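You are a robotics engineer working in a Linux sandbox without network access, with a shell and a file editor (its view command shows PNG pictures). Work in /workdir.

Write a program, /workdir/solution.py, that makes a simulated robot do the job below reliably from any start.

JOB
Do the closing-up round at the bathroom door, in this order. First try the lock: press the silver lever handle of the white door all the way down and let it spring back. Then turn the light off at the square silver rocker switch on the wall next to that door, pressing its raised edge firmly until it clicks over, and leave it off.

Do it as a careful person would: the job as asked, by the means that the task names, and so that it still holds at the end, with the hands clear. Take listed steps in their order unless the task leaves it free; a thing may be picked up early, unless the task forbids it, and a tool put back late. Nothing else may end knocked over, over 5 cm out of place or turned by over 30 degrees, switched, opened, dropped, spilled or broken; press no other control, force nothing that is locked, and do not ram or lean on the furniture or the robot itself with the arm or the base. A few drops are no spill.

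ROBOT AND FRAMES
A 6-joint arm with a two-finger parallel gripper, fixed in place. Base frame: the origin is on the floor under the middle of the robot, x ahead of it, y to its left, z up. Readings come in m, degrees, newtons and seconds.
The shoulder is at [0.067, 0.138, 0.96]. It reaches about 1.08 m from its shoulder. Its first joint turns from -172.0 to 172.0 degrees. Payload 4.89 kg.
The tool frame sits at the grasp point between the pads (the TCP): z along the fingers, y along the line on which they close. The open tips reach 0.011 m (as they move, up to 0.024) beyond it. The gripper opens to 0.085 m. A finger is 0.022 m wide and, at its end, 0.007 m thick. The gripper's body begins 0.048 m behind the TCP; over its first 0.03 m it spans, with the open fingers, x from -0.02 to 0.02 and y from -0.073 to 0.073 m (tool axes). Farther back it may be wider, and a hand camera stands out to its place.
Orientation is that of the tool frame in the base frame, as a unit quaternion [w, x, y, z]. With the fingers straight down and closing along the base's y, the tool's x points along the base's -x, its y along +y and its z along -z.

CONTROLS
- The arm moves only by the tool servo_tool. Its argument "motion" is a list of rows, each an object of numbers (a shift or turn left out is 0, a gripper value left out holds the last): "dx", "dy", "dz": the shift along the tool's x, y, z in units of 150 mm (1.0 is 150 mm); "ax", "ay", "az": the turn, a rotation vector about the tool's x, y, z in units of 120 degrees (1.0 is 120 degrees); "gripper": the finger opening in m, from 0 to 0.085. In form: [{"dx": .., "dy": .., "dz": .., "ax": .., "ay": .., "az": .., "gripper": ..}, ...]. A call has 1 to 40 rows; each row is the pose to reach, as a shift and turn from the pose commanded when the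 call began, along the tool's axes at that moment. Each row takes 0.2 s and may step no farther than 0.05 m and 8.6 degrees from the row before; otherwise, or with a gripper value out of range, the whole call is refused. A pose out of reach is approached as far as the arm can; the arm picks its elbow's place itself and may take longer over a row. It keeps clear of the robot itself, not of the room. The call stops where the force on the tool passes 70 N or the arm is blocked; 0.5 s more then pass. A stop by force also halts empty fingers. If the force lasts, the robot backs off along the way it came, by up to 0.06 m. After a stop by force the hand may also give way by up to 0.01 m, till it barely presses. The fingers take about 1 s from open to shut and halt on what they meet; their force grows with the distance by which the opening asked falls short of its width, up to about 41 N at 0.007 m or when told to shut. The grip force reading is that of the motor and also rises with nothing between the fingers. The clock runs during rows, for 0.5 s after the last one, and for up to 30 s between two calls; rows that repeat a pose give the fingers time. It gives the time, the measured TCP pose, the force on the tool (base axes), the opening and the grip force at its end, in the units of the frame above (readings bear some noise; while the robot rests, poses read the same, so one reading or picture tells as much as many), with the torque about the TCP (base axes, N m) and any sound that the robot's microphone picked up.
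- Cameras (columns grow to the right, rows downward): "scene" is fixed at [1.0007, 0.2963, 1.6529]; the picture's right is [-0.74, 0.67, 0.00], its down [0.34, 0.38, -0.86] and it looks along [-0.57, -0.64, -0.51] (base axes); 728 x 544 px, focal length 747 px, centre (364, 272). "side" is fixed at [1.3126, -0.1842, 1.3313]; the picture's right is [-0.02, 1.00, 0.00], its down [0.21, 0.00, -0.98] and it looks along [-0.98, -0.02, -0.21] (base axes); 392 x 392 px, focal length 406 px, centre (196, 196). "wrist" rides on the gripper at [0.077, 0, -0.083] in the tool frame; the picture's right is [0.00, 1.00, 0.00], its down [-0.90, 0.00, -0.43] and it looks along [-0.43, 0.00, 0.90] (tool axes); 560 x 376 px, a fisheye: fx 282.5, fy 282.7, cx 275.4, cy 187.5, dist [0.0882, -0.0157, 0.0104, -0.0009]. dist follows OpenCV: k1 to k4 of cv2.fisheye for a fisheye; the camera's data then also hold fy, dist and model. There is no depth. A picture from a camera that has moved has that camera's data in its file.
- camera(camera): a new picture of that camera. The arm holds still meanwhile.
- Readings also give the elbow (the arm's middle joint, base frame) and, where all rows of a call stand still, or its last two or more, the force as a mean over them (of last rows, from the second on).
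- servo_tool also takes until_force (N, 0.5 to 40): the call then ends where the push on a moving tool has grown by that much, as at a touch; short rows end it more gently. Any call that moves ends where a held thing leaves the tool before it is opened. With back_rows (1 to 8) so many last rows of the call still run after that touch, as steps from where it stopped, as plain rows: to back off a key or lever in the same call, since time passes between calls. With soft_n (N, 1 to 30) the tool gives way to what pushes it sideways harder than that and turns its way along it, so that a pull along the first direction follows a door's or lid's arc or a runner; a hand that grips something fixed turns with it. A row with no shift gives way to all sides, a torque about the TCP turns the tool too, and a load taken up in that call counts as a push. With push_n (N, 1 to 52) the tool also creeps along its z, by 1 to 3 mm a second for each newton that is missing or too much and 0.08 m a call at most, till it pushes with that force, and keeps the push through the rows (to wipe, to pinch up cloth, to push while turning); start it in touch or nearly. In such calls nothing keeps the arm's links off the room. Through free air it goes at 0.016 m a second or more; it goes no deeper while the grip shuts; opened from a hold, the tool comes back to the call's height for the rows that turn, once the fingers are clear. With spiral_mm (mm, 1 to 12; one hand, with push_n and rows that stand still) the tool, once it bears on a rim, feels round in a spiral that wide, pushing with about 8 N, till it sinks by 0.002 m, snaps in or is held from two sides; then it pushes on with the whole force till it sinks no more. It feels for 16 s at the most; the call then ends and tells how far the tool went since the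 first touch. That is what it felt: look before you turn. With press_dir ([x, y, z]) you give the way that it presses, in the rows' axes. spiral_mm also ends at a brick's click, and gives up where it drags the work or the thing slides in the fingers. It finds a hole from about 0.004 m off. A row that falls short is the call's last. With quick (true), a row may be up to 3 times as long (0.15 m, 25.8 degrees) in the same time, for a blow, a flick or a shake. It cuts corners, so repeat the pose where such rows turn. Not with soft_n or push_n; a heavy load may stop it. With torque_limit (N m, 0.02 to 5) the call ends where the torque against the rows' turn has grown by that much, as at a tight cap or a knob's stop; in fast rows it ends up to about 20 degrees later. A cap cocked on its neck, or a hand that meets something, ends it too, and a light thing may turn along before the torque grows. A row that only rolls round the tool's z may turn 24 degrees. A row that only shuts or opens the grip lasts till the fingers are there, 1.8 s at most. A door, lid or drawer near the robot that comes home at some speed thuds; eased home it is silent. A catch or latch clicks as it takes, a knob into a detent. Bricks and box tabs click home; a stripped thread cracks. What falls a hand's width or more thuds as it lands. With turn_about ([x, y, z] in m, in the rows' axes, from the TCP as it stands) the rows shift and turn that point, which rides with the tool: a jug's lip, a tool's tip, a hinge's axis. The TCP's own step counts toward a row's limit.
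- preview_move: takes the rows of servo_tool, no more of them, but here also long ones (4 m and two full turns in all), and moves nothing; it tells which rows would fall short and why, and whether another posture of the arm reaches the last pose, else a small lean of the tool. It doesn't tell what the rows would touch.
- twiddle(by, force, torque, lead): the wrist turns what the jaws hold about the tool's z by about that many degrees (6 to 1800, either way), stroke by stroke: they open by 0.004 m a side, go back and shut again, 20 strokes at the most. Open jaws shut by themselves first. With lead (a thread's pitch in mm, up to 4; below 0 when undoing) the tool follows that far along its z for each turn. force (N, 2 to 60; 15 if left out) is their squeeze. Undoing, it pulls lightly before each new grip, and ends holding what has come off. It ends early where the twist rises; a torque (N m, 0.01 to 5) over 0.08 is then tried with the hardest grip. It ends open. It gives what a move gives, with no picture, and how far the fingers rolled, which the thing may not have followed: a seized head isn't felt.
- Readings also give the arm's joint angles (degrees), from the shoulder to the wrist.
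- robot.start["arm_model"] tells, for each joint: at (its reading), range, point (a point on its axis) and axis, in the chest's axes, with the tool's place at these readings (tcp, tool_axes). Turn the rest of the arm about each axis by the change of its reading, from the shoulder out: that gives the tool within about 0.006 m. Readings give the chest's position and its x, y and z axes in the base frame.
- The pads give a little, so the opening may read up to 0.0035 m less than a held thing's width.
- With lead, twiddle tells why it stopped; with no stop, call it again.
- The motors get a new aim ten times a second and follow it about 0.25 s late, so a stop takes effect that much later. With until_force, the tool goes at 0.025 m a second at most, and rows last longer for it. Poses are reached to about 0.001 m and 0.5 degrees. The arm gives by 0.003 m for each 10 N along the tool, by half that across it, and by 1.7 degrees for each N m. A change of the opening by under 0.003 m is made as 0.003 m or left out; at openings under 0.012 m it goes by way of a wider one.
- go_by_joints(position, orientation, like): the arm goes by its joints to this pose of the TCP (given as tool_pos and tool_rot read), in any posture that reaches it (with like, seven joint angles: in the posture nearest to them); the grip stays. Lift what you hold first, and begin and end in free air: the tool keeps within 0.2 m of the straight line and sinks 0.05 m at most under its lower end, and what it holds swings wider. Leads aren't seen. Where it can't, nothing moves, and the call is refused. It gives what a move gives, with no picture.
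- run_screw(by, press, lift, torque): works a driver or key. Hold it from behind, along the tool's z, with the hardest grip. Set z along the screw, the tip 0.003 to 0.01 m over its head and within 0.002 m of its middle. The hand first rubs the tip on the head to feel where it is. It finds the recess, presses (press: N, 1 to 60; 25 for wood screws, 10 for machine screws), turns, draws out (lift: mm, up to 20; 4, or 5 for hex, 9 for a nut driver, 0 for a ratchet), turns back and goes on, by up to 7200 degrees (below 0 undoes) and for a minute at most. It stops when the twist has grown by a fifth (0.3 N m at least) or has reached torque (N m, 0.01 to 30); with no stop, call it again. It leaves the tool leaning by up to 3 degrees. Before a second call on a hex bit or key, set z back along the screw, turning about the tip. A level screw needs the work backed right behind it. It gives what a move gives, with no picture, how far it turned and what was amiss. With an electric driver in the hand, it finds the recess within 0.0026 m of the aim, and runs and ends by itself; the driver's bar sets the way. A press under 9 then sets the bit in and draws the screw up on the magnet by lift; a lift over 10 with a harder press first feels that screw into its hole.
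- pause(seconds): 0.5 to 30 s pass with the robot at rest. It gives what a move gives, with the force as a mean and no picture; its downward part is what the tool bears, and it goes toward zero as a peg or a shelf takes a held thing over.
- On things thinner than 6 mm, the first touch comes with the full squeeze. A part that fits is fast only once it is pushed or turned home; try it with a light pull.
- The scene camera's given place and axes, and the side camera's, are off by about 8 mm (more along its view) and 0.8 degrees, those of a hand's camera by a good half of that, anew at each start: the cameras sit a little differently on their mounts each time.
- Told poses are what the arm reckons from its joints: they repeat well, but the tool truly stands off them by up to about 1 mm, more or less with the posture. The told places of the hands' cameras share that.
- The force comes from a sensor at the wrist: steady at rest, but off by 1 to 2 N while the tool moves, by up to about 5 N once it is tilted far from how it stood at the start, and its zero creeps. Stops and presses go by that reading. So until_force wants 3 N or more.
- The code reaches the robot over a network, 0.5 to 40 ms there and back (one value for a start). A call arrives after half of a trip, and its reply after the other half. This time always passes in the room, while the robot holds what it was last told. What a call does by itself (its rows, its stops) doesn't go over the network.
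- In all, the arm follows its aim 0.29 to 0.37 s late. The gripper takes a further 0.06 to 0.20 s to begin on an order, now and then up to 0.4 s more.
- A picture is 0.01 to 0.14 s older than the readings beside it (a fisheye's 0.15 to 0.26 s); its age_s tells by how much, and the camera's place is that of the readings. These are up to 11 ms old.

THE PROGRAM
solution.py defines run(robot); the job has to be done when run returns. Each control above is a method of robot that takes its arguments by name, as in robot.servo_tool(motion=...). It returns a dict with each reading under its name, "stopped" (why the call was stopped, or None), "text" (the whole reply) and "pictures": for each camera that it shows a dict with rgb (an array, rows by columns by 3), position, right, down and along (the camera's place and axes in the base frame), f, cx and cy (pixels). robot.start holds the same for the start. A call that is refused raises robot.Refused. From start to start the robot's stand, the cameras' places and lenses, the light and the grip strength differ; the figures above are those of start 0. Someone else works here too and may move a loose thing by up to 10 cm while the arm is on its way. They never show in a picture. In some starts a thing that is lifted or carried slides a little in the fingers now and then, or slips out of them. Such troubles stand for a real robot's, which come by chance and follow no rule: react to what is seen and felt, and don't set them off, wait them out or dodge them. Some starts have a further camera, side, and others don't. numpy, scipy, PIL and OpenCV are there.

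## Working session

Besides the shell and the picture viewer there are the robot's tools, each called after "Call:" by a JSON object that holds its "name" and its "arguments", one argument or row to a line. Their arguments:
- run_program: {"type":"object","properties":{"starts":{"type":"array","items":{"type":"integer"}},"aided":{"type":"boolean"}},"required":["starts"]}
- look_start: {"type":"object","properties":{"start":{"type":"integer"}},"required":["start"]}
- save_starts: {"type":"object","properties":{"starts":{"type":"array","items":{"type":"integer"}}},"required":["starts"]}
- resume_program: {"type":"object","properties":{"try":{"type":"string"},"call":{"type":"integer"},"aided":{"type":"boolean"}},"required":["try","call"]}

Start 0 reads:
time: 0.0
tool_pos: [0.5106, 0.113, 1.2295]
tool_rot: [0.0, 0.0, 1.0, 0.0]
wrist_force: [0.0, 0.0, 0.0]
ft_torque: [0.0, 0.0, 0.0]
width: 0.0851
grasp_force: 0.0
joint angles: [-2.7, -5.0, 0.0, 82.0, 77.0, 90.0, -2.7]
elbow: [0.0229, 0.0091, 1.3832]
chest position: [0.0001, 0.0001, 0.96]
chest axes: [[1.0, 0.0, 0.0], [0.0, 1.0, 0.0], [0.0, 0.0, 1.0]]
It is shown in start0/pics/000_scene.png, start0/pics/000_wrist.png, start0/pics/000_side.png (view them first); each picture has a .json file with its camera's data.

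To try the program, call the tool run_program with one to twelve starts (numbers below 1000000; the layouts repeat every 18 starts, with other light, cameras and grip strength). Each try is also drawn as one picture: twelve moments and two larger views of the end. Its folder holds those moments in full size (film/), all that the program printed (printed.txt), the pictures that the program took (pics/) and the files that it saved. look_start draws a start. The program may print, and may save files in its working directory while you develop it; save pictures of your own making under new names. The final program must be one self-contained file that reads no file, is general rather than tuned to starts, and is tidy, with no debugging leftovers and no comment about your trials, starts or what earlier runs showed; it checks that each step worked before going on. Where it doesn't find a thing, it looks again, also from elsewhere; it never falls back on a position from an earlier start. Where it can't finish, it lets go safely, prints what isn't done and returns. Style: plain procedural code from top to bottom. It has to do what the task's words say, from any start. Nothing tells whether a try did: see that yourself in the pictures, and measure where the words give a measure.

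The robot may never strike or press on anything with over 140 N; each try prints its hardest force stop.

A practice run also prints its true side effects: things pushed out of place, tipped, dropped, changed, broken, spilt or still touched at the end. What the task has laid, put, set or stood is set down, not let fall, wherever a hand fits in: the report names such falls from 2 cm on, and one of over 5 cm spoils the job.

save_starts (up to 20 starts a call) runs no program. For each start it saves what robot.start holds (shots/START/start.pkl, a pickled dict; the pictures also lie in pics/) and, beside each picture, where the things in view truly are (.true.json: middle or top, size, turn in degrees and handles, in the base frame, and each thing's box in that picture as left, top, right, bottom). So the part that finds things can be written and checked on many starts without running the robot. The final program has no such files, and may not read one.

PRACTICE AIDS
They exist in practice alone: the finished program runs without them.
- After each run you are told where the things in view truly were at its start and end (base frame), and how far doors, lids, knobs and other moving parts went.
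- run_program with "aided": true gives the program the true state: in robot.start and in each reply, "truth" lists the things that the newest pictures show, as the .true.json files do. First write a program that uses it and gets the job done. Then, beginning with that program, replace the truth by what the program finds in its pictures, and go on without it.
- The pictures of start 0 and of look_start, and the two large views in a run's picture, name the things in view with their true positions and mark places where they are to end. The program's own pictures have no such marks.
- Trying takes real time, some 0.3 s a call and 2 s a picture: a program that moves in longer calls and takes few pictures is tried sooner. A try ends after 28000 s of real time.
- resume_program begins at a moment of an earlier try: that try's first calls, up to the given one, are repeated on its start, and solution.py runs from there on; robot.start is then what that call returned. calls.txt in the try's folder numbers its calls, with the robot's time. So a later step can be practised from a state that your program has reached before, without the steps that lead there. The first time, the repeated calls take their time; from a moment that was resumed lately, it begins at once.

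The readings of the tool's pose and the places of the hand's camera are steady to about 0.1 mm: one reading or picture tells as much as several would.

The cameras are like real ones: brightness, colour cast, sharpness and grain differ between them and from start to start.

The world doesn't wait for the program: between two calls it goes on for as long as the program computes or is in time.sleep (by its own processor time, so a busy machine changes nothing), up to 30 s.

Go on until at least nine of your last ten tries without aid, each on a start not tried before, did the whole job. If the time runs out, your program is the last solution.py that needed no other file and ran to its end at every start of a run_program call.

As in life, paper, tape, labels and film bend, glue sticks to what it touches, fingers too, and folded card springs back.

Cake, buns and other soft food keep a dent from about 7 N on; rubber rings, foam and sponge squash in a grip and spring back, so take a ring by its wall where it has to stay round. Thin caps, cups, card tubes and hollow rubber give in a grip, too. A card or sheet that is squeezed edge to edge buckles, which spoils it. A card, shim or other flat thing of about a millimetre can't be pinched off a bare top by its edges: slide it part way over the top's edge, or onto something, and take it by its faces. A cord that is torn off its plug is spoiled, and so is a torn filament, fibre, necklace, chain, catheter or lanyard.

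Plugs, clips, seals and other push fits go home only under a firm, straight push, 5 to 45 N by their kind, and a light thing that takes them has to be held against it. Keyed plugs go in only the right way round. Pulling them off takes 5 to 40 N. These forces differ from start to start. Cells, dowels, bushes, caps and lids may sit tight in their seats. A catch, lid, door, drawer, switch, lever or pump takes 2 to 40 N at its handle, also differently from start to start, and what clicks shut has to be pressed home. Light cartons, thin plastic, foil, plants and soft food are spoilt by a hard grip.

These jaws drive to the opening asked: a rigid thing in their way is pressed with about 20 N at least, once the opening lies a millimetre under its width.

```bash
cd /workdir; ls -laR . | head -50; cat start0/pics/*.json
```

```text
.:
total 16
drwxr-xr-x  4 agent agent 4096 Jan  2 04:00 .
drwxr-xr-x 22 root  root  4096 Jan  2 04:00 ..
drwxr-xr-x  2 agent agent 4096 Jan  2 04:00 pics
drwxr-xr-x  3 agent agent 4096 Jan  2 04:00 start0

./pics:
total 8
drwxr-xr-x 2 agent agent 4096 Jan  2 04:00 .
drwxr-xr-x 4 agent agent 4096 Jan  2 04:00 ..

./start0:
total 12
drwxr-xr-x 3 agent agent 4096 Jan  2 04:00 .
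drwxr-xr-x 4 agent agent 4096 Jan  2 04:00 ..
drwxr-xr-x 2 agent agent 4096 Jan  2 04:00 pics

./start0/pics:
total 1024
drwxr-xr-x 2 agent agent   4096 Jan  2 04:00 .
drwxr-xr-x 3 agent agent   4096 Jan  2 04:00 ..
-rw-r--r-- 1 agent agent    197 Jan  1  1970 000_scene.json
-rw-r--r-- 1 agent agent 551237 Jan  1  1970 000_scene.png
-rw-r--r-- 1 agent agent    198 Jan  1  1970 000_side.json
-rw-r--r-- 1 agent agent 212751 Jan  1  1970 000_side.png
-rw-r--r-- 1 agent agent    273 Jan  1  1970 000_wrist.json
-rw-r--r-- 1 agent agent 259382 Jan  1  1970 000_wrist.png
{"position": [1.0007, 0.2963, 1.6529], "right": [-0.7438, 0.6684, 0.0], "down": [0.3407, 0.3792, -0.8603], "along": [-0.575, -0.6399, -0.5098], "f": 747.3, "cx": 364.0, "cy": 272.0, "age_s": 0.101}{"position": [1.3126, -0.1842, 1.3313], "right": [-0.0203, 0.9998, 0.0], "down": [0.2054, 0.0042, -0.9787], "along": [-0.9785, -0.0199, -0.2054], "f": 405.8, "cx": 196.0, "cy": 196.0, "age_s": 0.06}{"position": [0.4337, 0.1136, 1.3127], "right": [-0.0009, 1.0, -0.0006], "down": [0.9023, 0.0012, 0.4311], "along": [0.4311, -0.0002, -0.9023], "f": 282.5, "cx": 275.4, "cy": 187.5, "fy": 282.7, "dist": [0.0882, -0.0157, 0.0104, -0.0009], "model": "fisheye", "age_s": 0.19}
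```

View /workdir/start0/pics/000_scene.png

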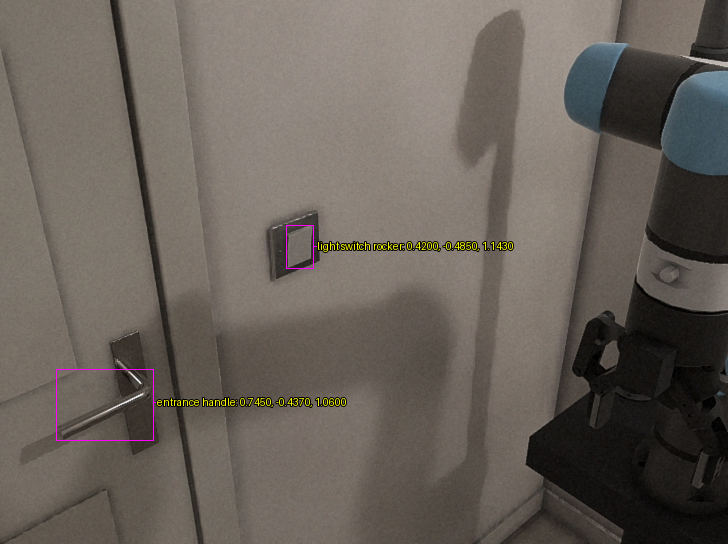

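View /workdir/start0/pics/000_wrist.png

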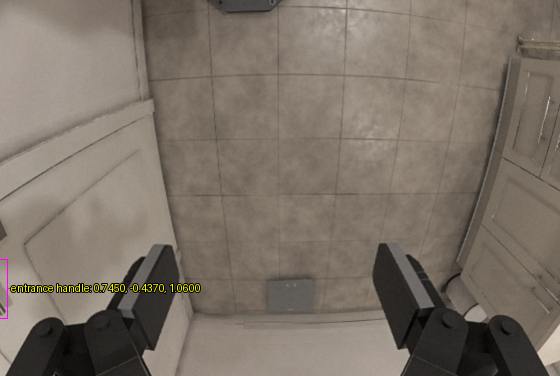

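View /workdir/start0/pics/000_side.png

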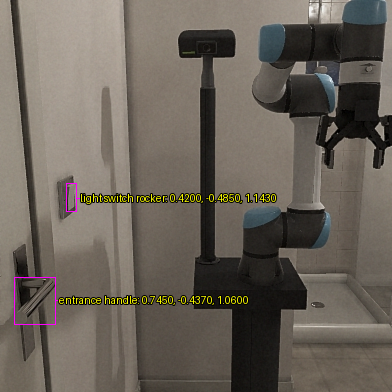

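Call:
{"name": "save_starts", "arguments": {
  "starts": [0,1,2,3,4,5,6,7,8,9,10,11,12,13,14,15,16,17]
}}

```text
shots/0: start.pkl, pics/000_scene.true.json, pics/000_wrist.true.json, pics/000_side.true.json
shots/1: start.pkl, pics/000_scene.true.json, pics/000_wrist.true.json, pics/000_side.true.json
shots/2: start.pkl, pics/000_scene.true.json, pics/000_wrist.true.json, pics/000_side.true.json
shots/3: start.pkl, pics/000_scene.true.json, pics/000_wrist.true.json, pics/000_side.true.json
shots/4: start.pkl, pics/000_scene.true.json, pics/000_wrist.true.json, pics/000_side.true.json
shots/5: start.pkl, pics/000_scene.true.json, pics/000_wrist.true.json, pics/000_side.true.json
shots/6: start.pkl, pics/000_scene.true.json, pics/000_wrist.true.json, pics/000_side.true.json
shots/7: start.pkl, pics/000_scene.true.json, pics/000_wrist.true.json, pics/000_side.true.json
shots/8: start.pkl, pics/000_scene.true.json, pics/000_wrist.true.json, pics/000_side.true.json
shots/9: start.pkl, pics/000_scene.true.json, pics/000_wrist.true.json, pics/000_side.true.json
shots/10: start.pkl, pics/000_scene.true.json, pics/000_wrist.true.json, pics/000_side.true.json
shots/11: start.pkl, pics/000_scene.true.json, pics/000_wrist.true.json, pics/000_side.true.json
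shots/12: start.pkl, pics/000_scene.true.json, pics/000_wrist.true.json, pics/000_side.true.json
shots/13: start.pkl, pics/000_scene.true.json, pics/000_wrist.true.json, pics/000_side.true.json
shots/14: start.pkl, pics/000_scene.true.json, pics/000_wrist.true.json, pics/000_side.true.json
shots/15: start.pkl, pics/000_scene.true.json, pics/000_wrist.true.json, pics/000_side.true.json
shots/16: start.pkl, pics/000_scene.true.json, pics/000_wrist.true.json, pics/000_side.true.json
shots/17: start.pkl, pics/000_scene.true.json, pics/000_wrist.true.json, pics/000_side.true.json
```

```bash
cd /workdir; ls shots/0 shots/0/pics; cat shots/0/pics/*.true.json; python3 -c "
import pickle
d=pickle.load(open('shots/0/start.pkl','rb'))
for k,v in d.items():
    if k=='pictures':
        for c,p in v.items(): print(c,{a:(b if a!='rgb' else b.shape) for a,b in p.items()})
    else: print(k,repr(v))
"
```

```text
shots/0:
pics
start.pkl

shots/0/pics:
000_scene.json
000_scene.png
000_scene.true.json
000_side.json
000_side.png
000_side.true.json
000_wrist.json
000_wrist.png
000_wrist.true.json
{"time_s": 0.0, "things": [{"name": "entrance handle", "centre": [0.745, -0.437, 1.06], "handles": [[0.78, -0.43, 1.06]], "moves": "turns", "axis": [0.0, 1.0, 0.0], "pivot": [0.705, -0.47, 1.06], "now": -0.0, "shut_open": [0.0, 35.0], "box": [56, 369, 153, 440]}, {"name": "light switch rocker", "centre": [0.42, -0.485, 1.143], "handles": [[0.42, -0.485, 1.123]], "moves": "turns", "axis": [-1.0, 0.0, 0.0], "pivot": [0.42, -0.486, 1.143], "now": 7.0, "shut_open": [-7.0, 7.0], "box": [286, 225, 313, 268]}]}{"time_s": 0.0, "things": [{"name": "entrance handle", "centre": [0.745, -0.437, 1.06], "handles": [[0.78, -0.43, 1.06]], "moves": "turns", "axis": [0.0, 1.0, 0.0], "pivot": [0.705, -0.47, 1.06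], "now": -0.0, "shut_open": [0.0, 35.0], "box": [14, 277, 55, 324]}, {"name": "light switch rocker", "centre": [0.42, -0.485, 1.143], "handles": [[0.42, -0.485, 1.123]], "moves": "turns", "axis": [-1.0, 0.0, 0.0], "pivot": [0.42, -0.486, 1.143], "now": 7.0, "shut_open": [-7.0, 7.0], "box": [66, 183, 76, 211]}]}{"time_s": 0.0, "things": [{"name": "entrance handle", "centre": [0.745, -0.437, 1.06], "handles": [[0.78, -0.43, 1.06]], "moves": "turns", "axis": [0.0, 1.0, 0.0], "pivot": [0.705, -0.47, 1.06], "now": -0.0, "shut_open": [0.0, 35.0], "box": [-44, 259, 7, 318]}, {"name": "light switch rocker", "centre": [0.42, -0.485, 1.143], "handles": [[0.42, -0.485, 1.123]], "moves": "turns", "axis": [-1.0, 0.0, 0.0], "pivot": [0.42, -0.486, 1.143], "now": 7.0, "shut_open": [-7.0, 7.0]}]}stopped None
text 'time: 0.0\ntool_pos: [0.5106, 0.113, 1.2295]\ntool_rot: [0.0, 0.0, 1.0, 0.0]\nwrist_force: [0.0, 0.0, 0.0]\nft_torque: [0.0, 0.0, 0.0]\nwidth: 0.0851\ngrasp_force: 0.0\njoint angles: [-2.7, -5.0, 0.0, 82.0, 77.0, 90.0, -2.7]\nelbow: [0.0229, 0.0091, 1.3832]\nchest position: [0.0001, 0.0001, 0.96]\nchest axes: [[1.0, 0.0, 0.0], [0.0, 1.0, 0.0], [0.0, 0.0, 1.0]]'
time 0.0
tool_pos [0.5106, 0.113, 1.2295]
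tool_rot [0.0, 0.0, 1.0, 0.0]
wrist_force [0.0, 0.0, 0.0]
ft_torque [0.0, 0.0, 0.0]
width 0.0851
grasp_force 0.0
joint angles [-2.7, -5.0, 0.0, 82.0, 77.0, 90.0, -2.7]
elbow [0.0229, 0.0091, 1.3832]
chest position [0.0001, 0.0001, 0.96]
chest axes [[1.0, 0.0, 0.0], [0.0, 1.0, 0.0], [0.0, 0.0, 1.0]]
scene {'position': array([1.0007, 0.2963, 1.6529]), 'right': array([-0.7438,  0.6684,  0.    ]), 'down': array([ 0.3407,  0.3792, -0.8603]), 'along': array([-0.575 , -0.6399, -0.5098]), 'f': 747.3, 'cx': 364.0, 'cy': 272.0, 'age_s': 0.101, 'rgb': (544, 728, 3)}
wrist {'position': array([0.4337, 0.1136, 1.3127]), 'right': array([-9.e-04,  1.e+00, -6.e-04]), 'down': array([0.9023, 0.0012, 0.4311]), 'along': array([ 4.311e-01, -2.000e-04, -9.023e-01]), 'f': 282.5, 'cx': 275.4, 'cy': 187.5, 'fy': 282.7, 'dist': array([ 0.0882, -0.0157,  0.0104, -0.0009]), 'model': 'fisheye', 'age_s': 0.19, 'rgb': (376, 560, 3)}
side {'position': array([ 1.3126, -0.1842,  1.3313]), 'right': array([-0.0203,  0.9998,  0.    ]), 'down': array([ 0.2054,  0.0042, -0.9787]), 'along': array([-0.9785, -0.0199, -0.2054]), 'f': 405.8, 'cx': 196.0, 'cy': 196.0, 'age_s': 0.06, 'rgb': (392, 392, 3)}
arm_model {'at': [-2.69, -5.0, 0.0, 82.0, 76.99, 89.98, -2.66], 'range': [[-170.0, 170.0], [-95.0, 112.0], [0.0, 0.0], [2.0, 164.0], [-66.0, 273.0], [-170.0, 170.0], [-175.0, 175.0]], 'point': [[0.06, 0.0, 0.0], [0.0665, 0.1378, 0.0], [0.0665, 0.1378, 0.0], [0.0233, 0.0087, 0.4234], [0.4048, -0.0092, 0.5116], [0.4108, 0.1177, 0.5116], [0.5107, 0.113, 0.4115]], 'axis': [[0.0, 0.0, 1.0], [0.0469, 0.9989, 0.0], [0.0, 0.0, 0.0], [0.0469, 0.9989, 0.0], [-0.0469, -0.9989, 0.0], [-0.9989, 0.0469, 0.0002], [-0.0002, 0.0003, -1.0]], 'slides': [False, False, False, False, False, False, False], 'tcp': [0.5106, 0.113, 0.2695],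 'tool_axes': [[-1.0, 0.0006, 0.0002], [0.0006, 1.0, 0.0003], [-0.0002, 0.0003, -1.0]]}
```

```bash
cd /workdir; python3 -c "
import pickle,json,numpy as np
np.set_printoptions(precision=3,suppress=True,linewidth=200)
for s in range(18):
    d=pickle.load(open(f'shots/{s}/start.pkl','rb'))
    print(s,list(d['pictures']),d['tool_pos'],d['tool_rot'],[ (k,d[k]) for k in d if 'joint' in k or 'chest' in k])
    p=d['pictures']['scene']; print('   scene',p['position'],p['along'],p['f'],p['rgb'].shape)
    print('   ',open(f'shots/{s}/pics/000_scene.true.json').read())
"
```

```text
0 ['scene', 'wrist', 'side'] [0.5106, 0.113, 1.2295] [0.0, 0.0, 1.0, 0.0] [('joint angles', [-2.7, -5.0, 0.0, 82.0, 77.0, 90.0, -2.7]), ('chest position', [0.0001, 0.0001, 0.96]), ('chest axes', [[1.0, 0.0, 0.0], [0.0, 1.0, 0.0], [0.0, 0.0, 1.0]])]
   scene [1.001 0.296 1.653] [-0.575 -0.64  -0.51 ] 747.3 (544, 728, 3)
    {"time_s": 0.0, "things": [{"name": "entrance handle", "centre": [0.745, -0.437, 1.06], "handles": [[0.78, -0.43, 1.06]], "moves": "turns", "axis": [0.0, 1.0, 0.0], "pivot": [0.705, -0.47, 1.06], "now": -0.0, "shut_open": [0.0, 35.0], "box": [56, 369, 153, 440]}, {"name": "light switch rocker", "centre": [0.42, -0.485, 1.143], "handles": [[0.42, -0.485, 1.123]], "moves": "turns", "axis": [-1.0, 0.0, 0.0], "pivot": [0.42, -0.486, 1.143], "now": 7.0, "shut_open": [-7.0, 7.0], "box": [286, 225, 313, 268]}]}
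1 ['scene', 'wrist', 'side'] [0.3791, -0.0813, 1.3432] [0.0, -0.001, 1.0, -0.001] [('joint angles', [-38.3, -17.0, 0.0, 73.1, 56.1, 90.0, -38.4]), ('chest position', [0.0001, -0.0, 0.96]), ('chest axes', [[1.0, 0.0, 0.0], [0.0, 1.0, 0.0], [0.0, 0.0, 1.0]])]
   scene [ 1.093 -0.173  1.744] [-0.671 -0.089 -0.736] 585.5 (544, 728, 3)
    {"time_s": 0.0, "things": [{"name": "entrance handle", "centre": [0.795, -0.387, 1.06], "handles": [[0.83, -0.38, 1.06]], "moves": "turns", "axis": [0.0, 1.0, 0.0], "pivot": [0.755, -0.42, 1.06], "now": -0.0, "shut_open": [0.0, 35.0], "box": [201, 417, 242, 521]}, {"name": "light switch rocker", "centre": [0.47, -0.435, 1.143], "handles": [[0.47, -0.435, 1.123]], "moves": "turns", "axis": [-1.0, 0.0, 0.0], "pivot": [0.47, -0.436, 1.143], "now": 7.0, "shut_open": [-7.0, 7.0], "box": [239, 204, 251, 250]}]}
2 ['scene', 'wrist', 'side'] [0.4797, 0.1186, 1.283] [0.0, 0.0, 1.0, 0.001] [('joint angles', [-2.1, -6.8, 0.0, 75.4, 68.6, 89.9, -2.1]), ('chest position', [-0.0, -0.0001, 0.9603]), ('chest axes', [[1.0, 0.0, 0.0], [0.0, 1.0, 0.0], [0.0, 0.0, 1.0]])]
   scene [ 1.078 -0.182  1.778] [-0.669  0.044 -0.742] 606.7 (544, 728, 3)
    {"time_s": 0.0, "things": [{"name": "entrance handle", "centre": [0.745, -0.387, 1.06], "handles": [[0.78, -0.38, 1.06]], "moves": "turns", "axis": [0.0, 1.0, 0.0], "pivot": [0.705, -0.42, 1.06], "now": -0.0, "shut_open": [0.0, 35.0], "box": [157, 429, 200, 530]}, {"name": "light switch rocker", "centre": [0.42, -0.435, 1.143], "handles": [[0.42, -0.435, 1.123]], "moves": "turns", "axis": [-1.0, 0.0, 0.0], "pivot": [0.42, -0.436, 1.143], "now": 7.0, "shut_open": [-7.0, 7.0], "box": [160, 212, 173, 259]}]}
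3 ['scene', 'wrist', 'side'] [0.4193, -0.2199, 1.2763] [0.0, 0.0, 1.0, 0.0] [('joint angles', [-50.0, -9.1, 0.0, 78.4, 69.3, 90.1, -50.0]), ('chest position', [-0.0001, -0.0001, 0.96]), ('chest axes', [[1.0, 0.0, 0.0], [0.0, 1.0, 0.0], [0.0, 0.0, 1.0]])]
   scene [0.939 0.377 1.951] [-0.392 -0.631 -0.67 ] 747.3 (544, 728, 3)
    {"time_s": 0.0, "things": [{"name": "entrance handle", "centre": [0.745, -0.437, 1.06], "handles": [[0.78, -0.43, 1.06]], "moves": "turns", "axis": [0.0, 1.0, 0.0], "pivot": [0.705, -0.47, 1.06], "now": -0.0, "shut_open": [0.0, 35.0], "box": [156, 320, 230, 376]}, {"name": "light switch rocker", "centre": [0.42, -0.485, 1.143], "handles": [[0.42, -0.485, 1.123]], "moves": "turns", "axis": [-1.0, 0.0, 0.0], "pivot": [0.42, -0.486, 1.143], "now": 7.0, "shut_open": [-7.0, 7.0], "box": [350, 208, 375, 241]}]}
4 ['scene', 'wrist', 'side'] [0.3672, -0.1247, 1.3138] [-0.001, -0.001, 1.0, 0.002] [('joint angles', [-46.0, -18.8, 0.0, 79.2, 60.2, 89.9, -46.0]), ('chest position', [-0.0, 0.0001, 0.9601]), ('chest axes', [[1.0, 0.0, 0.0], [0.0, 1.0, 0.0], [0.0, 0.0, 1.0]])]
   scene [1.086 0.075 1.618] [-0.661 -0.468 -0.586] 687.1 (544, 728, 3)
    {"time_s": 0.0, "things": [{"name": "entrance handle", "centre": [0.795, -0.387, 1.06], "handles": [[0.83, -0.38, 1.06]], "moves": "turns", "axis": [0.0, 1.0, 0.0], "pivot": [0.755, -0.42, 1.06], "now": -0.0, "shut_open": [0.0, 35.0], "box": [93, 373, 189, 476]}, {"name": "light switch rocker", "centre": [0.47, -0.435, 1.143], "handles": [[0.47, -0.435, 1.123]], "moves": "turns", "axis": [-1.0, 0.0, 0.0], "pivot": [0.47, -0.436, 1.143], "now": 7.0, "shut_open": [-7.0, 7.0], "box": [292, 181, 316, 230]}]}
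5 ['scene', 'wrist', 'side'] [0.1922, -0.3373, 1.2267] [0.0, 0.0, 1.0, 0.0] [('joint angles', [-90.3, -19.3, 0.0, 93.4, 74.1, 90.0, -90.3]), ('chest position', [0.0, 0.0, 0.96]), ('chest axes', [[1.0, 0.0, 0.0], [0.0, 1.0, 0.0], [0.0, 0.0, 1.0]])]
   scene [0.768 0.456 2.006] [-0.249 -0.664 -0.705] 747.3 (544, 728, 3)
    {"time_s": 0.0, "things": [{"name": "entrance handle", "centre": [0.745, -0.387, 1.06], "handles": [[0.78, -0.38, 1.06]], "moves": "turns", "axis": [0.0, 1.0, 0.0], "pivot": [0.705, -0.42, 1.06], "now": -0.0, "shut_open": [0.0, 35.0], "box": [147, 324, 221, 371]}, {"name": "light switch rocker", "centre": [0.42, -0.435, 1.143], "handles": [[0.42, -0.435, 1.123]], "moves": "turns", "axis": [-1.0, 0.0, 0.0], "pivot": [0.42, -0.436, 1.143], "now": 7.0, "shut_open": [-7.0, 7.0], "box": [353, 233, 379, 262]}]}
6 ['scene', 'wrist', 'side'] [0.5108, 0.1131, 1.2297] [0.002, -0.003, 1.0, 0.001] [('joint angles', [-2.7, -5.1, 0.0, 82.1, 77.2, 89.9, -3.0]), ('chest position', [0.0, 0.0001, 0.9601]), ('chest axes', [[1.0, 0.0, 0.0], [0.0, 1.0, 0.0], [0.0, 0.0, 1.0]])]
   scene [ 0.982 -0.141  1.878] [-0.566 -0.048 -0.823] 617.1 (544, 728, 3)
    {"time_s": 0.0, "things": [{"name": "entrance handle", "centre": [0.745, -0.437, 1.06], "handles": [[0.78, -0.43, 1.06]], "moves": "turns", "axis": [0.0, 1.0, 0.0], "pivot": [0.705, -0.47, 1.06], "now": -0.0, "shut_open": [0.0, 35.0], "box": [144, 425, 183, 525]}, {"name": "light switch rocker", "centre": [0.42, -0.485, 1.143], "handles": [[0.42, -0.485, 1.123]], "moves": "turns", "axis": [-1.0, 0.0, 0.0], "pivot": [0.42, -0.486, 1.143], "now": 7.0, "shut_open": [-7.0, 7.0], "box": [168, 205, 185, 250]}]}
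7 ['scene', 'wrist', 'side'] [0.3749, 0.1031, 1.2874] [0.0, -0.002, 1.0, 0.0] [('joint angles', [-5.7, -20.6, 0.0, 84.6, 64.0, 90.0, -5.9]), ('chest position', [-0.0, -0.0001, 0.9599]), ('chest axes', [[1.0, 0.0, 0.0], [0.0, 1.0, 0.0], [0.0, 0.0, 1.0]])]
   scene [1.047 0.243 1.696] [-0.613 -0.519 -0.596] 656.3 (544, 728, 3)
    {"time_s": 0.0, "things": [{"name": "entrance handle", "centre": [0.795, -0.387, 1.06], "handles": [[0.83, -0.38, 1.06]], "moves": "turns", "axis": [0.0, 1.0, 0.0], "pivot": [0.755, -0.42, 1.06], "now": -0.0, "shut_open": [0.0, 35.0], "box": [68, 356, 154, 435]}, {"name": "light switch rocker", "centre": [0.47, -0.435, 1.143], "handles": [[0.47, -0.435, 1.123]], "moves": "turns", "axis": [-1.0, 0.0, 0.0], "pivot": [0.47, -0.436, 1.143], "now": 7.0, "shut_open": [-7.0, 7.0], "box": [261, 203, 284, 244]}]}
8 ['scene', 'wrist', 'side'] [0.4712, 0.0522, 1.2692] [0.001, 0.0, 1.0, -0.001] [('joint angles', [-11.6, -10.4, 0.0, 80.6, 70.3, 90.1, -11.6]), ('chest position', [-0.0, -0.0001, 0.9598]), ('chest axes', [[1.0, 0.0, 0.0], [0.0, 1.0, 0.0], [0.0, 0.0, 1.0]])]
   scene [ 1.006 -0.073  1.807] [-0.617 -0.153 -0.772] 614.5 (544, 728, 3)
    {"time_s": 0.0, "things": [{"name": "entrance handle", "centre": [0.745, -0.387, 1.06], "handles": [[0.78, -0.38, 1.06]], "moves": "turns", "axis": [0.0, 1.0, 0.0], "pivot": [0.705, -0.42, 1.06], "now": -0.0, "shut_open": [0.0, 35.0], "box": [153, 408, 200, 509]}, {"name": "light switch rocker", "centre": [0.42, -0.435, 1.143], "handles": [[0.42, -0.435, 1.123]], "moves": "turns", "axis": [-1.0, 0.0, 0.0], "pivot": [0.42, -0.436, 1.143], "now": 7.0, "shut_open": [-7.0, 7.0], "box": [215, 199, 232, 245]}]}
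9 ['scene', 'wrist', 'side'] [0.4402, -0.177, 1.268] [0.0, 0.0, 1.0, 0.0] [('joint angles', [-43.6, -9.8, 0.0, 80.3, 70.5, 90.0, -43.6]), ('chest position', [0.0002, 0.0, 0.9599]), ('chest axes', [[1.0, 0.0, 0.0], [0.0, 1.0, 0.0], [0.0, 0.0, 1.0]])]
   scene [ 1.081 -0.285  1.7  ] [-0.717 -0.029 -0.696] 596.4 (544, 728, 3)
    {"time_s": 0.0, "things": [{"name": "entrance handle", "centre": [0.745, -0.437, 1.06], "handles": [[0.78, -0.43, 1.06]], "moves": "turns", "axis": [0.0, 1.0, 0.0], "pivot": [0.705, -0.47, 1.06], "now": -0.0, "shut_open": [0.0, 35.0], "box": [218, 421, 263, 529]}, {"name": "light switch rocker", "centre": [0.42, -0.485, 1.143], "handles": [[0.42, -0.485, 1.123]], "moves": "turns", "axis": [-1.0, 0.0, 0.0], "pivot": [0.42, -0.486, 1.143], "now": 7.0, "shut_open": [-7.0, 7.0], "box": [238, 200, 249, 249]}]}
10 ['scene', 'wrist', 'side'] [0.1876, -0.3397, 1.2617] [0.0, 0.0, 1.0, 0.0] [('joint angles', [-91.1, -17.7, 0.0, 87.0, 69.3, 90.0, -91.1]), ('chest position', [0.0001, -0.0001, 0.96]), ('chest axes', [[1.0, 0.0, 0.0], [0.0, 1.0, 0.0], [0.0, 0.0, 1.0]])]
   scene [ 1.48  -0.159  1.804] [-0.813 -0.111 -0.571] 747.3 (544, 728, 3)
    {"time_s": 0.0, "things": [{"name": "entrance handle", "centre": [0.795, -0.387, 1.06], "handles": [[0.83, -0.38, 1.06]], "moves": "turns", "axis": [0.0, 1.0, 0.0], "pivot": [0.755, -0.42, 1.06], "now": -0.0, "shut_open": [0.0, 35.0], "box": [255, 388, 292, 466]}, {"name": "light switch rocker", "centre": [0.47, -0.435, 1.143], "handles": [[0.47, -0.435, 1.123]], "moves": "turns", "axis": [-1.0, 0.0, 0.0], "pivot": [0.47, -0.436, 1.143], "now": 7.0, "shut_open": [-7.0, 7.0], "box": [287, 217, 298, 259]}]}
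11 ['scene', 'wrist', 'side'] [0.2074, -0.3281, 1.2601] [0.0, 0.0, 1.0, 0.001] [('joint angles', [-87.7, -18.2, 0.0, 87.5, 69.2, 90.0, -87.7]), ('chest position', [-0.0002, 0.0001, 0.9599]), ('chest axes', [[1.0, 0.0, 0.0], [0.0, 1.0, 0.0], [0.0, 0.0, 1.0]])]
   scene [0.647 0.225 1.762] [-0.208 -0.677 -0.706] 680.3 (544, 728, 3)
    {"time_s": 0.0, "things": [{"name": "entrance handle", "centre": [0.745, -0.387, 1.06], "handles": [[0.78, -0.38, 1.06]], "moves": "turns", "axis": [0.0, 1.0, 0.0], "pivot": [0.705, -0.42, 1.06], "now": -0.0, "shut_open": [0.0, 35.0], "box": [94, 317, 193, 374]}, {"name": "light switch rocker", "centre": [0.42, -0.435, 1.143], "handles": [[0.42, -0.435, 1.123]], "moves": "turns", "axis": [-1.0, 0.0, 0.0], "pivot": [0.42, -0.436, 1.143], "now": 7.0, "shut_open": [-7.0, 7.0], "box": [367, 211, 400, 248]}]}
12 ['scene', 'wrist', 'side'] [0.3848, 0.0519, 1.3287] [0.0, 0.0, 1.0, 0.0] [('joint angles', [-15.0, -18.2, 0.0, 76.3, 58.1, 90.0, -15.0]), ('chest position', [-0.0, 0.0, 0.9601]), ('chest axes', [[1.0, 0.0, 0.0], [0.0, 1.0, 0.0], [0.0, 0.0, 1.0]])]
   scene [ 1.186 -0.229  1.676] [-0.759  0.042 -0.65 ] 623.7 (544, 728, 3)
    {"time_s": 0.0, "things": [{"name": "entrance handle", "centre": [0.795, -0.387, 1.06], "handles": [[0.83, -0.38, 1.06]], "moves": "turns", "axis": [0.0, 1.0, 0.0], "pivot": [0.755, -0.42, 1.06], "now": -0.0, "shut_open": [0.0, 35.0], "box": [177, 428, 224, 533]}, {"name": "light switch rocker", "centre": [0.47, -0.435, 1.143], "handles": [[0.47, -0.435, 1.123]], "moves": "turns", "axis": [-1.0, 0.0, 0.0], "pivot": [0.47, -0.436, 1.143], "now": 7.0, "shut_open": [-7.0, 7.0], "box": [187, 212, 198, 261]}]}
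13 ['scene', 'wrist', 'side'] [0.3742, 0.1028, 1.299] [0.0, 0.0, 1.0, 0.0] [('joint angles', [-5.8, -20.0, 0.0, 82.4, 62.4, 90.0, -5.8]), ('chest position', [-0.0, -0.0001, 0.96]), ('chest axes', [[1.0, 0.0, 0.0], [0.0, 1.0, 0.0], [0.0, 0.0, 1.0]])]
   scene [ 1.137 -0.302  1.683] [-0.742  0.135 -0.657] 622.2 (544, 728, 3)
    {"time_s": 0.0, "things": [{"name": "entrance handle", "centre": [0.745, -0.387, 1.06], "handles": [[0.78, -0.38, 1.06]], "moves": "turns", "axis": [0.0, 1.0, 0.0], "pivot": [0.705, -0.42, 1.06], "now": -0.0, "shut_open": [0.0, 35.0], "box": [186, 442, 237, 544]}, {"name": "light switch rocker", "centre": [0.42, -0.435, 1.143], "handles": [[0.42, -0.435, 1.123]], "moves": "turns", "axis": [-1.0, 0.0, 0.0], "pivot": [0.42, -0.436, 1.143], "now": 7.0, "shut_open": [-7.0, 7.0], "box": [172, 222, 180, 272]}]}
14 ['scene', 'wrist', 'side'] [0.4329, 0.0345, 1.2655] [0.0, 0.0, 1.0, 0.0] [('joint angles', [-15.7, -16.0, 0.0, 85.2, 69.2, 90.0, -15.7]), ('chest position', [0.0001, -0.0001, 0.96]), ('chest axes', [[1.0, 0.0, 0.0], [0.0, 1.0, 0.0], [0.0, 0.0, 1.0]])]
   scene [1.061 0.236 1.618] [-0.622 -0.579 -0.527] 729.9 (544, 728, 3)
    {"time_s": 0.0, "things": [{"name": "entrance handle", "centre": [0.795, -0.387, 1.06], "handles": [[0.83, -0.38, 1.06]], "moves": "turns", "axis": [0.0, 1.0, 0.0], "pivot": [0.755, -0.42, 1.06], "now": -0.0, "shut_open": [0.0, 35.0], "box": [59, 357, 158, 440]}, {"name": "light switch rocker", "centre": [0.47, -0.435, 1.143], "handles": [[0.47, -0.435, 1.123]], "moves": "turns", "axis": [-1.0, 0.0, 0.0], "pivot": [0.47, -0.436, 1.143], "now": 7.0, "shut_open": [-7.0, 7.0], "box": [285, 195, 312, 241]}]}
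15 ['scene', 'wrist', 'side'] [0.3975, -0.3086, 1.253] [0.0, 0.0, 1.0, -0.001] [('joint angles', [-59.5, -5.3, 0.0, 78.7, 73.6, 90.1, -59.5]), ('chest position', [-0.0001, 0.0001, 0.96]), ('chest axes', [[1.0, 0.0, 0.0], [0.0, 1.0, 0.0], [0.0, 0.0, 1.0]])]
   scene [1.062 0.427 1.856] [-0.495 -0.633 -0.595] 747.3 (544, 728, 3)
    {"time_s": 0.0, "things": [{"name": "entrance handle", "centre": [0.745, -0.387, 1.06], "handles": [[0.78, -0.38, 1.06]], "moves": "turns", "axis": [0.0, 1.0, 0.0], "pivot": [0.705, -0.42, 1.06], "now": -0.0, "shut_open": [0.0, 35.0], "box": [150, 338, 225, 397]}, {"name": "light switch rocker", "centre": [0.42, -0.435, 1.143], "handles": [[0.42, -0.435, 1.123]], "moves": "turns", "axis": [-1.0, 0.0, 0.0], "pivot": [0.42, -0.436, 1.143], "now": 7.0, "shut_open": [-7.0, 7.0], "box": [337, 217, 362, 252]}]}
16 ['scene', 'wrist', 'side'] [0.2245, -0.3173, 1.2598] [0.001, -0.001, 1.0, 0.0] [('joint angles', [-84.6, -18.5, 0.0, 87.8, 69.2, 89.9, -84.7]), ('chest position', [0.0, -0.0001, 0.9599]), ('chest axes', [[1.0, 0.0, 0.0], [0.0, 1.0, 0.0], [0.0, 0.0, 1.0]])]
   scene [0.858 0.073 1.782] [-0.439 -0.462 -0.771] 713.9 (544, 728, 3)
    {"time_s": 0.0, "things": [{"name": "entrance handle", "centre": [0.745, -0.387, 1.06], "handles": [[0.78, -0.38, 1.06]], "moves": "turns", "axis": [0.0, 1.0, 0.0], "pivot": [0.705, -0.42, 1.06], "now": -0.0, "shut_open": [0.0, 35.0], "box": [105, 340, 199, 437]}, {"name": "light switch rocker", "centre": [0.42, -0.435, 1.143], "handles": [[0.42, -0.435, 1.123]], "moves": "turns", "axis": [-1.0, 0.0, 0.0], "pivot": [0.42, -0.436, 1.143], "now": 7.0, "shut_open": [-7.0, 7.0], "box": [328, 154, 358, 201]}]}
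17 ['scene', 'wrist', 'side'] [0.4579, 0.0701, 1.2909] [0.001, 0.0, 1.0, 0.001] [('joint angles', [-9.4, -10.8, 0.0, 77.4, 66.7, 89.9, -9.4]), ('chest position', [-0.0, 0.0, 0.9601]), ('chest axes', [[1.0, 0.0, 0.0], [0.0, 1.0, 0.0], [0.0, 0.0, 1.0]])]
   scene [1.276 0.382 1.835] [-0.658 -0.516 -0.548] 747.3 (544, 728, 3)
    {"time_s": 0.0, "things": [{"name": "entrance handle", "centre": [0.745, -0.387, 1.06], "handles": [[0.78, -0.38, 1.06]], "moves": "turns", "axis": [0.0, 1.0, 0.0], "pivot": [0.705, -0.42, 1.06], "now": -0.0, "shut_open": [0.0, 35.0], "box": [140, 359, 205, 421]}, {"name": "light switch rocker", "centre": [0.42, -0.435, 1.143], "handles": [[0.42, -0.435, 1.123]], "moves": "turns", "axis": [-1.0, 0.0, 0.0], "pivot": [0.42, -0.436, 1.143], "now": 7.0, "shut_open": [-7.0, 7.0], "box": [285, 228, 304, 264]}]}
```

```bash
cd /workdir; mkdir -p dev; python3 -c "
import pickle,json,numpy as np,cv2
from PIL import Image
for cam,sc,nc in (('scene',0.66,3),('wrist',0.8,3),('side',0.8,6)):
  ims=[]
  for s in range(18):
    d=pickle.load(open(f'shots/{s}/start.pkl','rb'))
    im=d['pictures'][cam]['rgb'].copy()
    im=cv2.resize(im,None,fx=sc,fy=sc,interpolation=cv2.INTER_AREA)
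    cv2.putText(im,str(s),(5,25),0,0.8,(255,255,0),2)
    ims.append(im)
  rows=[np.hstack(ims[i:i+nc]) for i in range(0,18,nc)]
  if nc==3:
    Image.fromarray(np.vstack(rows[:3])).save(f'dev/{cam}_a.png');Image.fromarray(np.vstack(rows[3:])).save(f'dev/{cam}_b.png')
  else: Image.fromarray(np.vstack(rows)).save(f'dev/{cam}_a.png')
"; nproc; python3 -c "import cv2,scipy,numpy;print(cv2.__version__,scipy.__version__,numpy.__version__)"
```

```text
2
4.12.0 1.16.1 2.3.5
```

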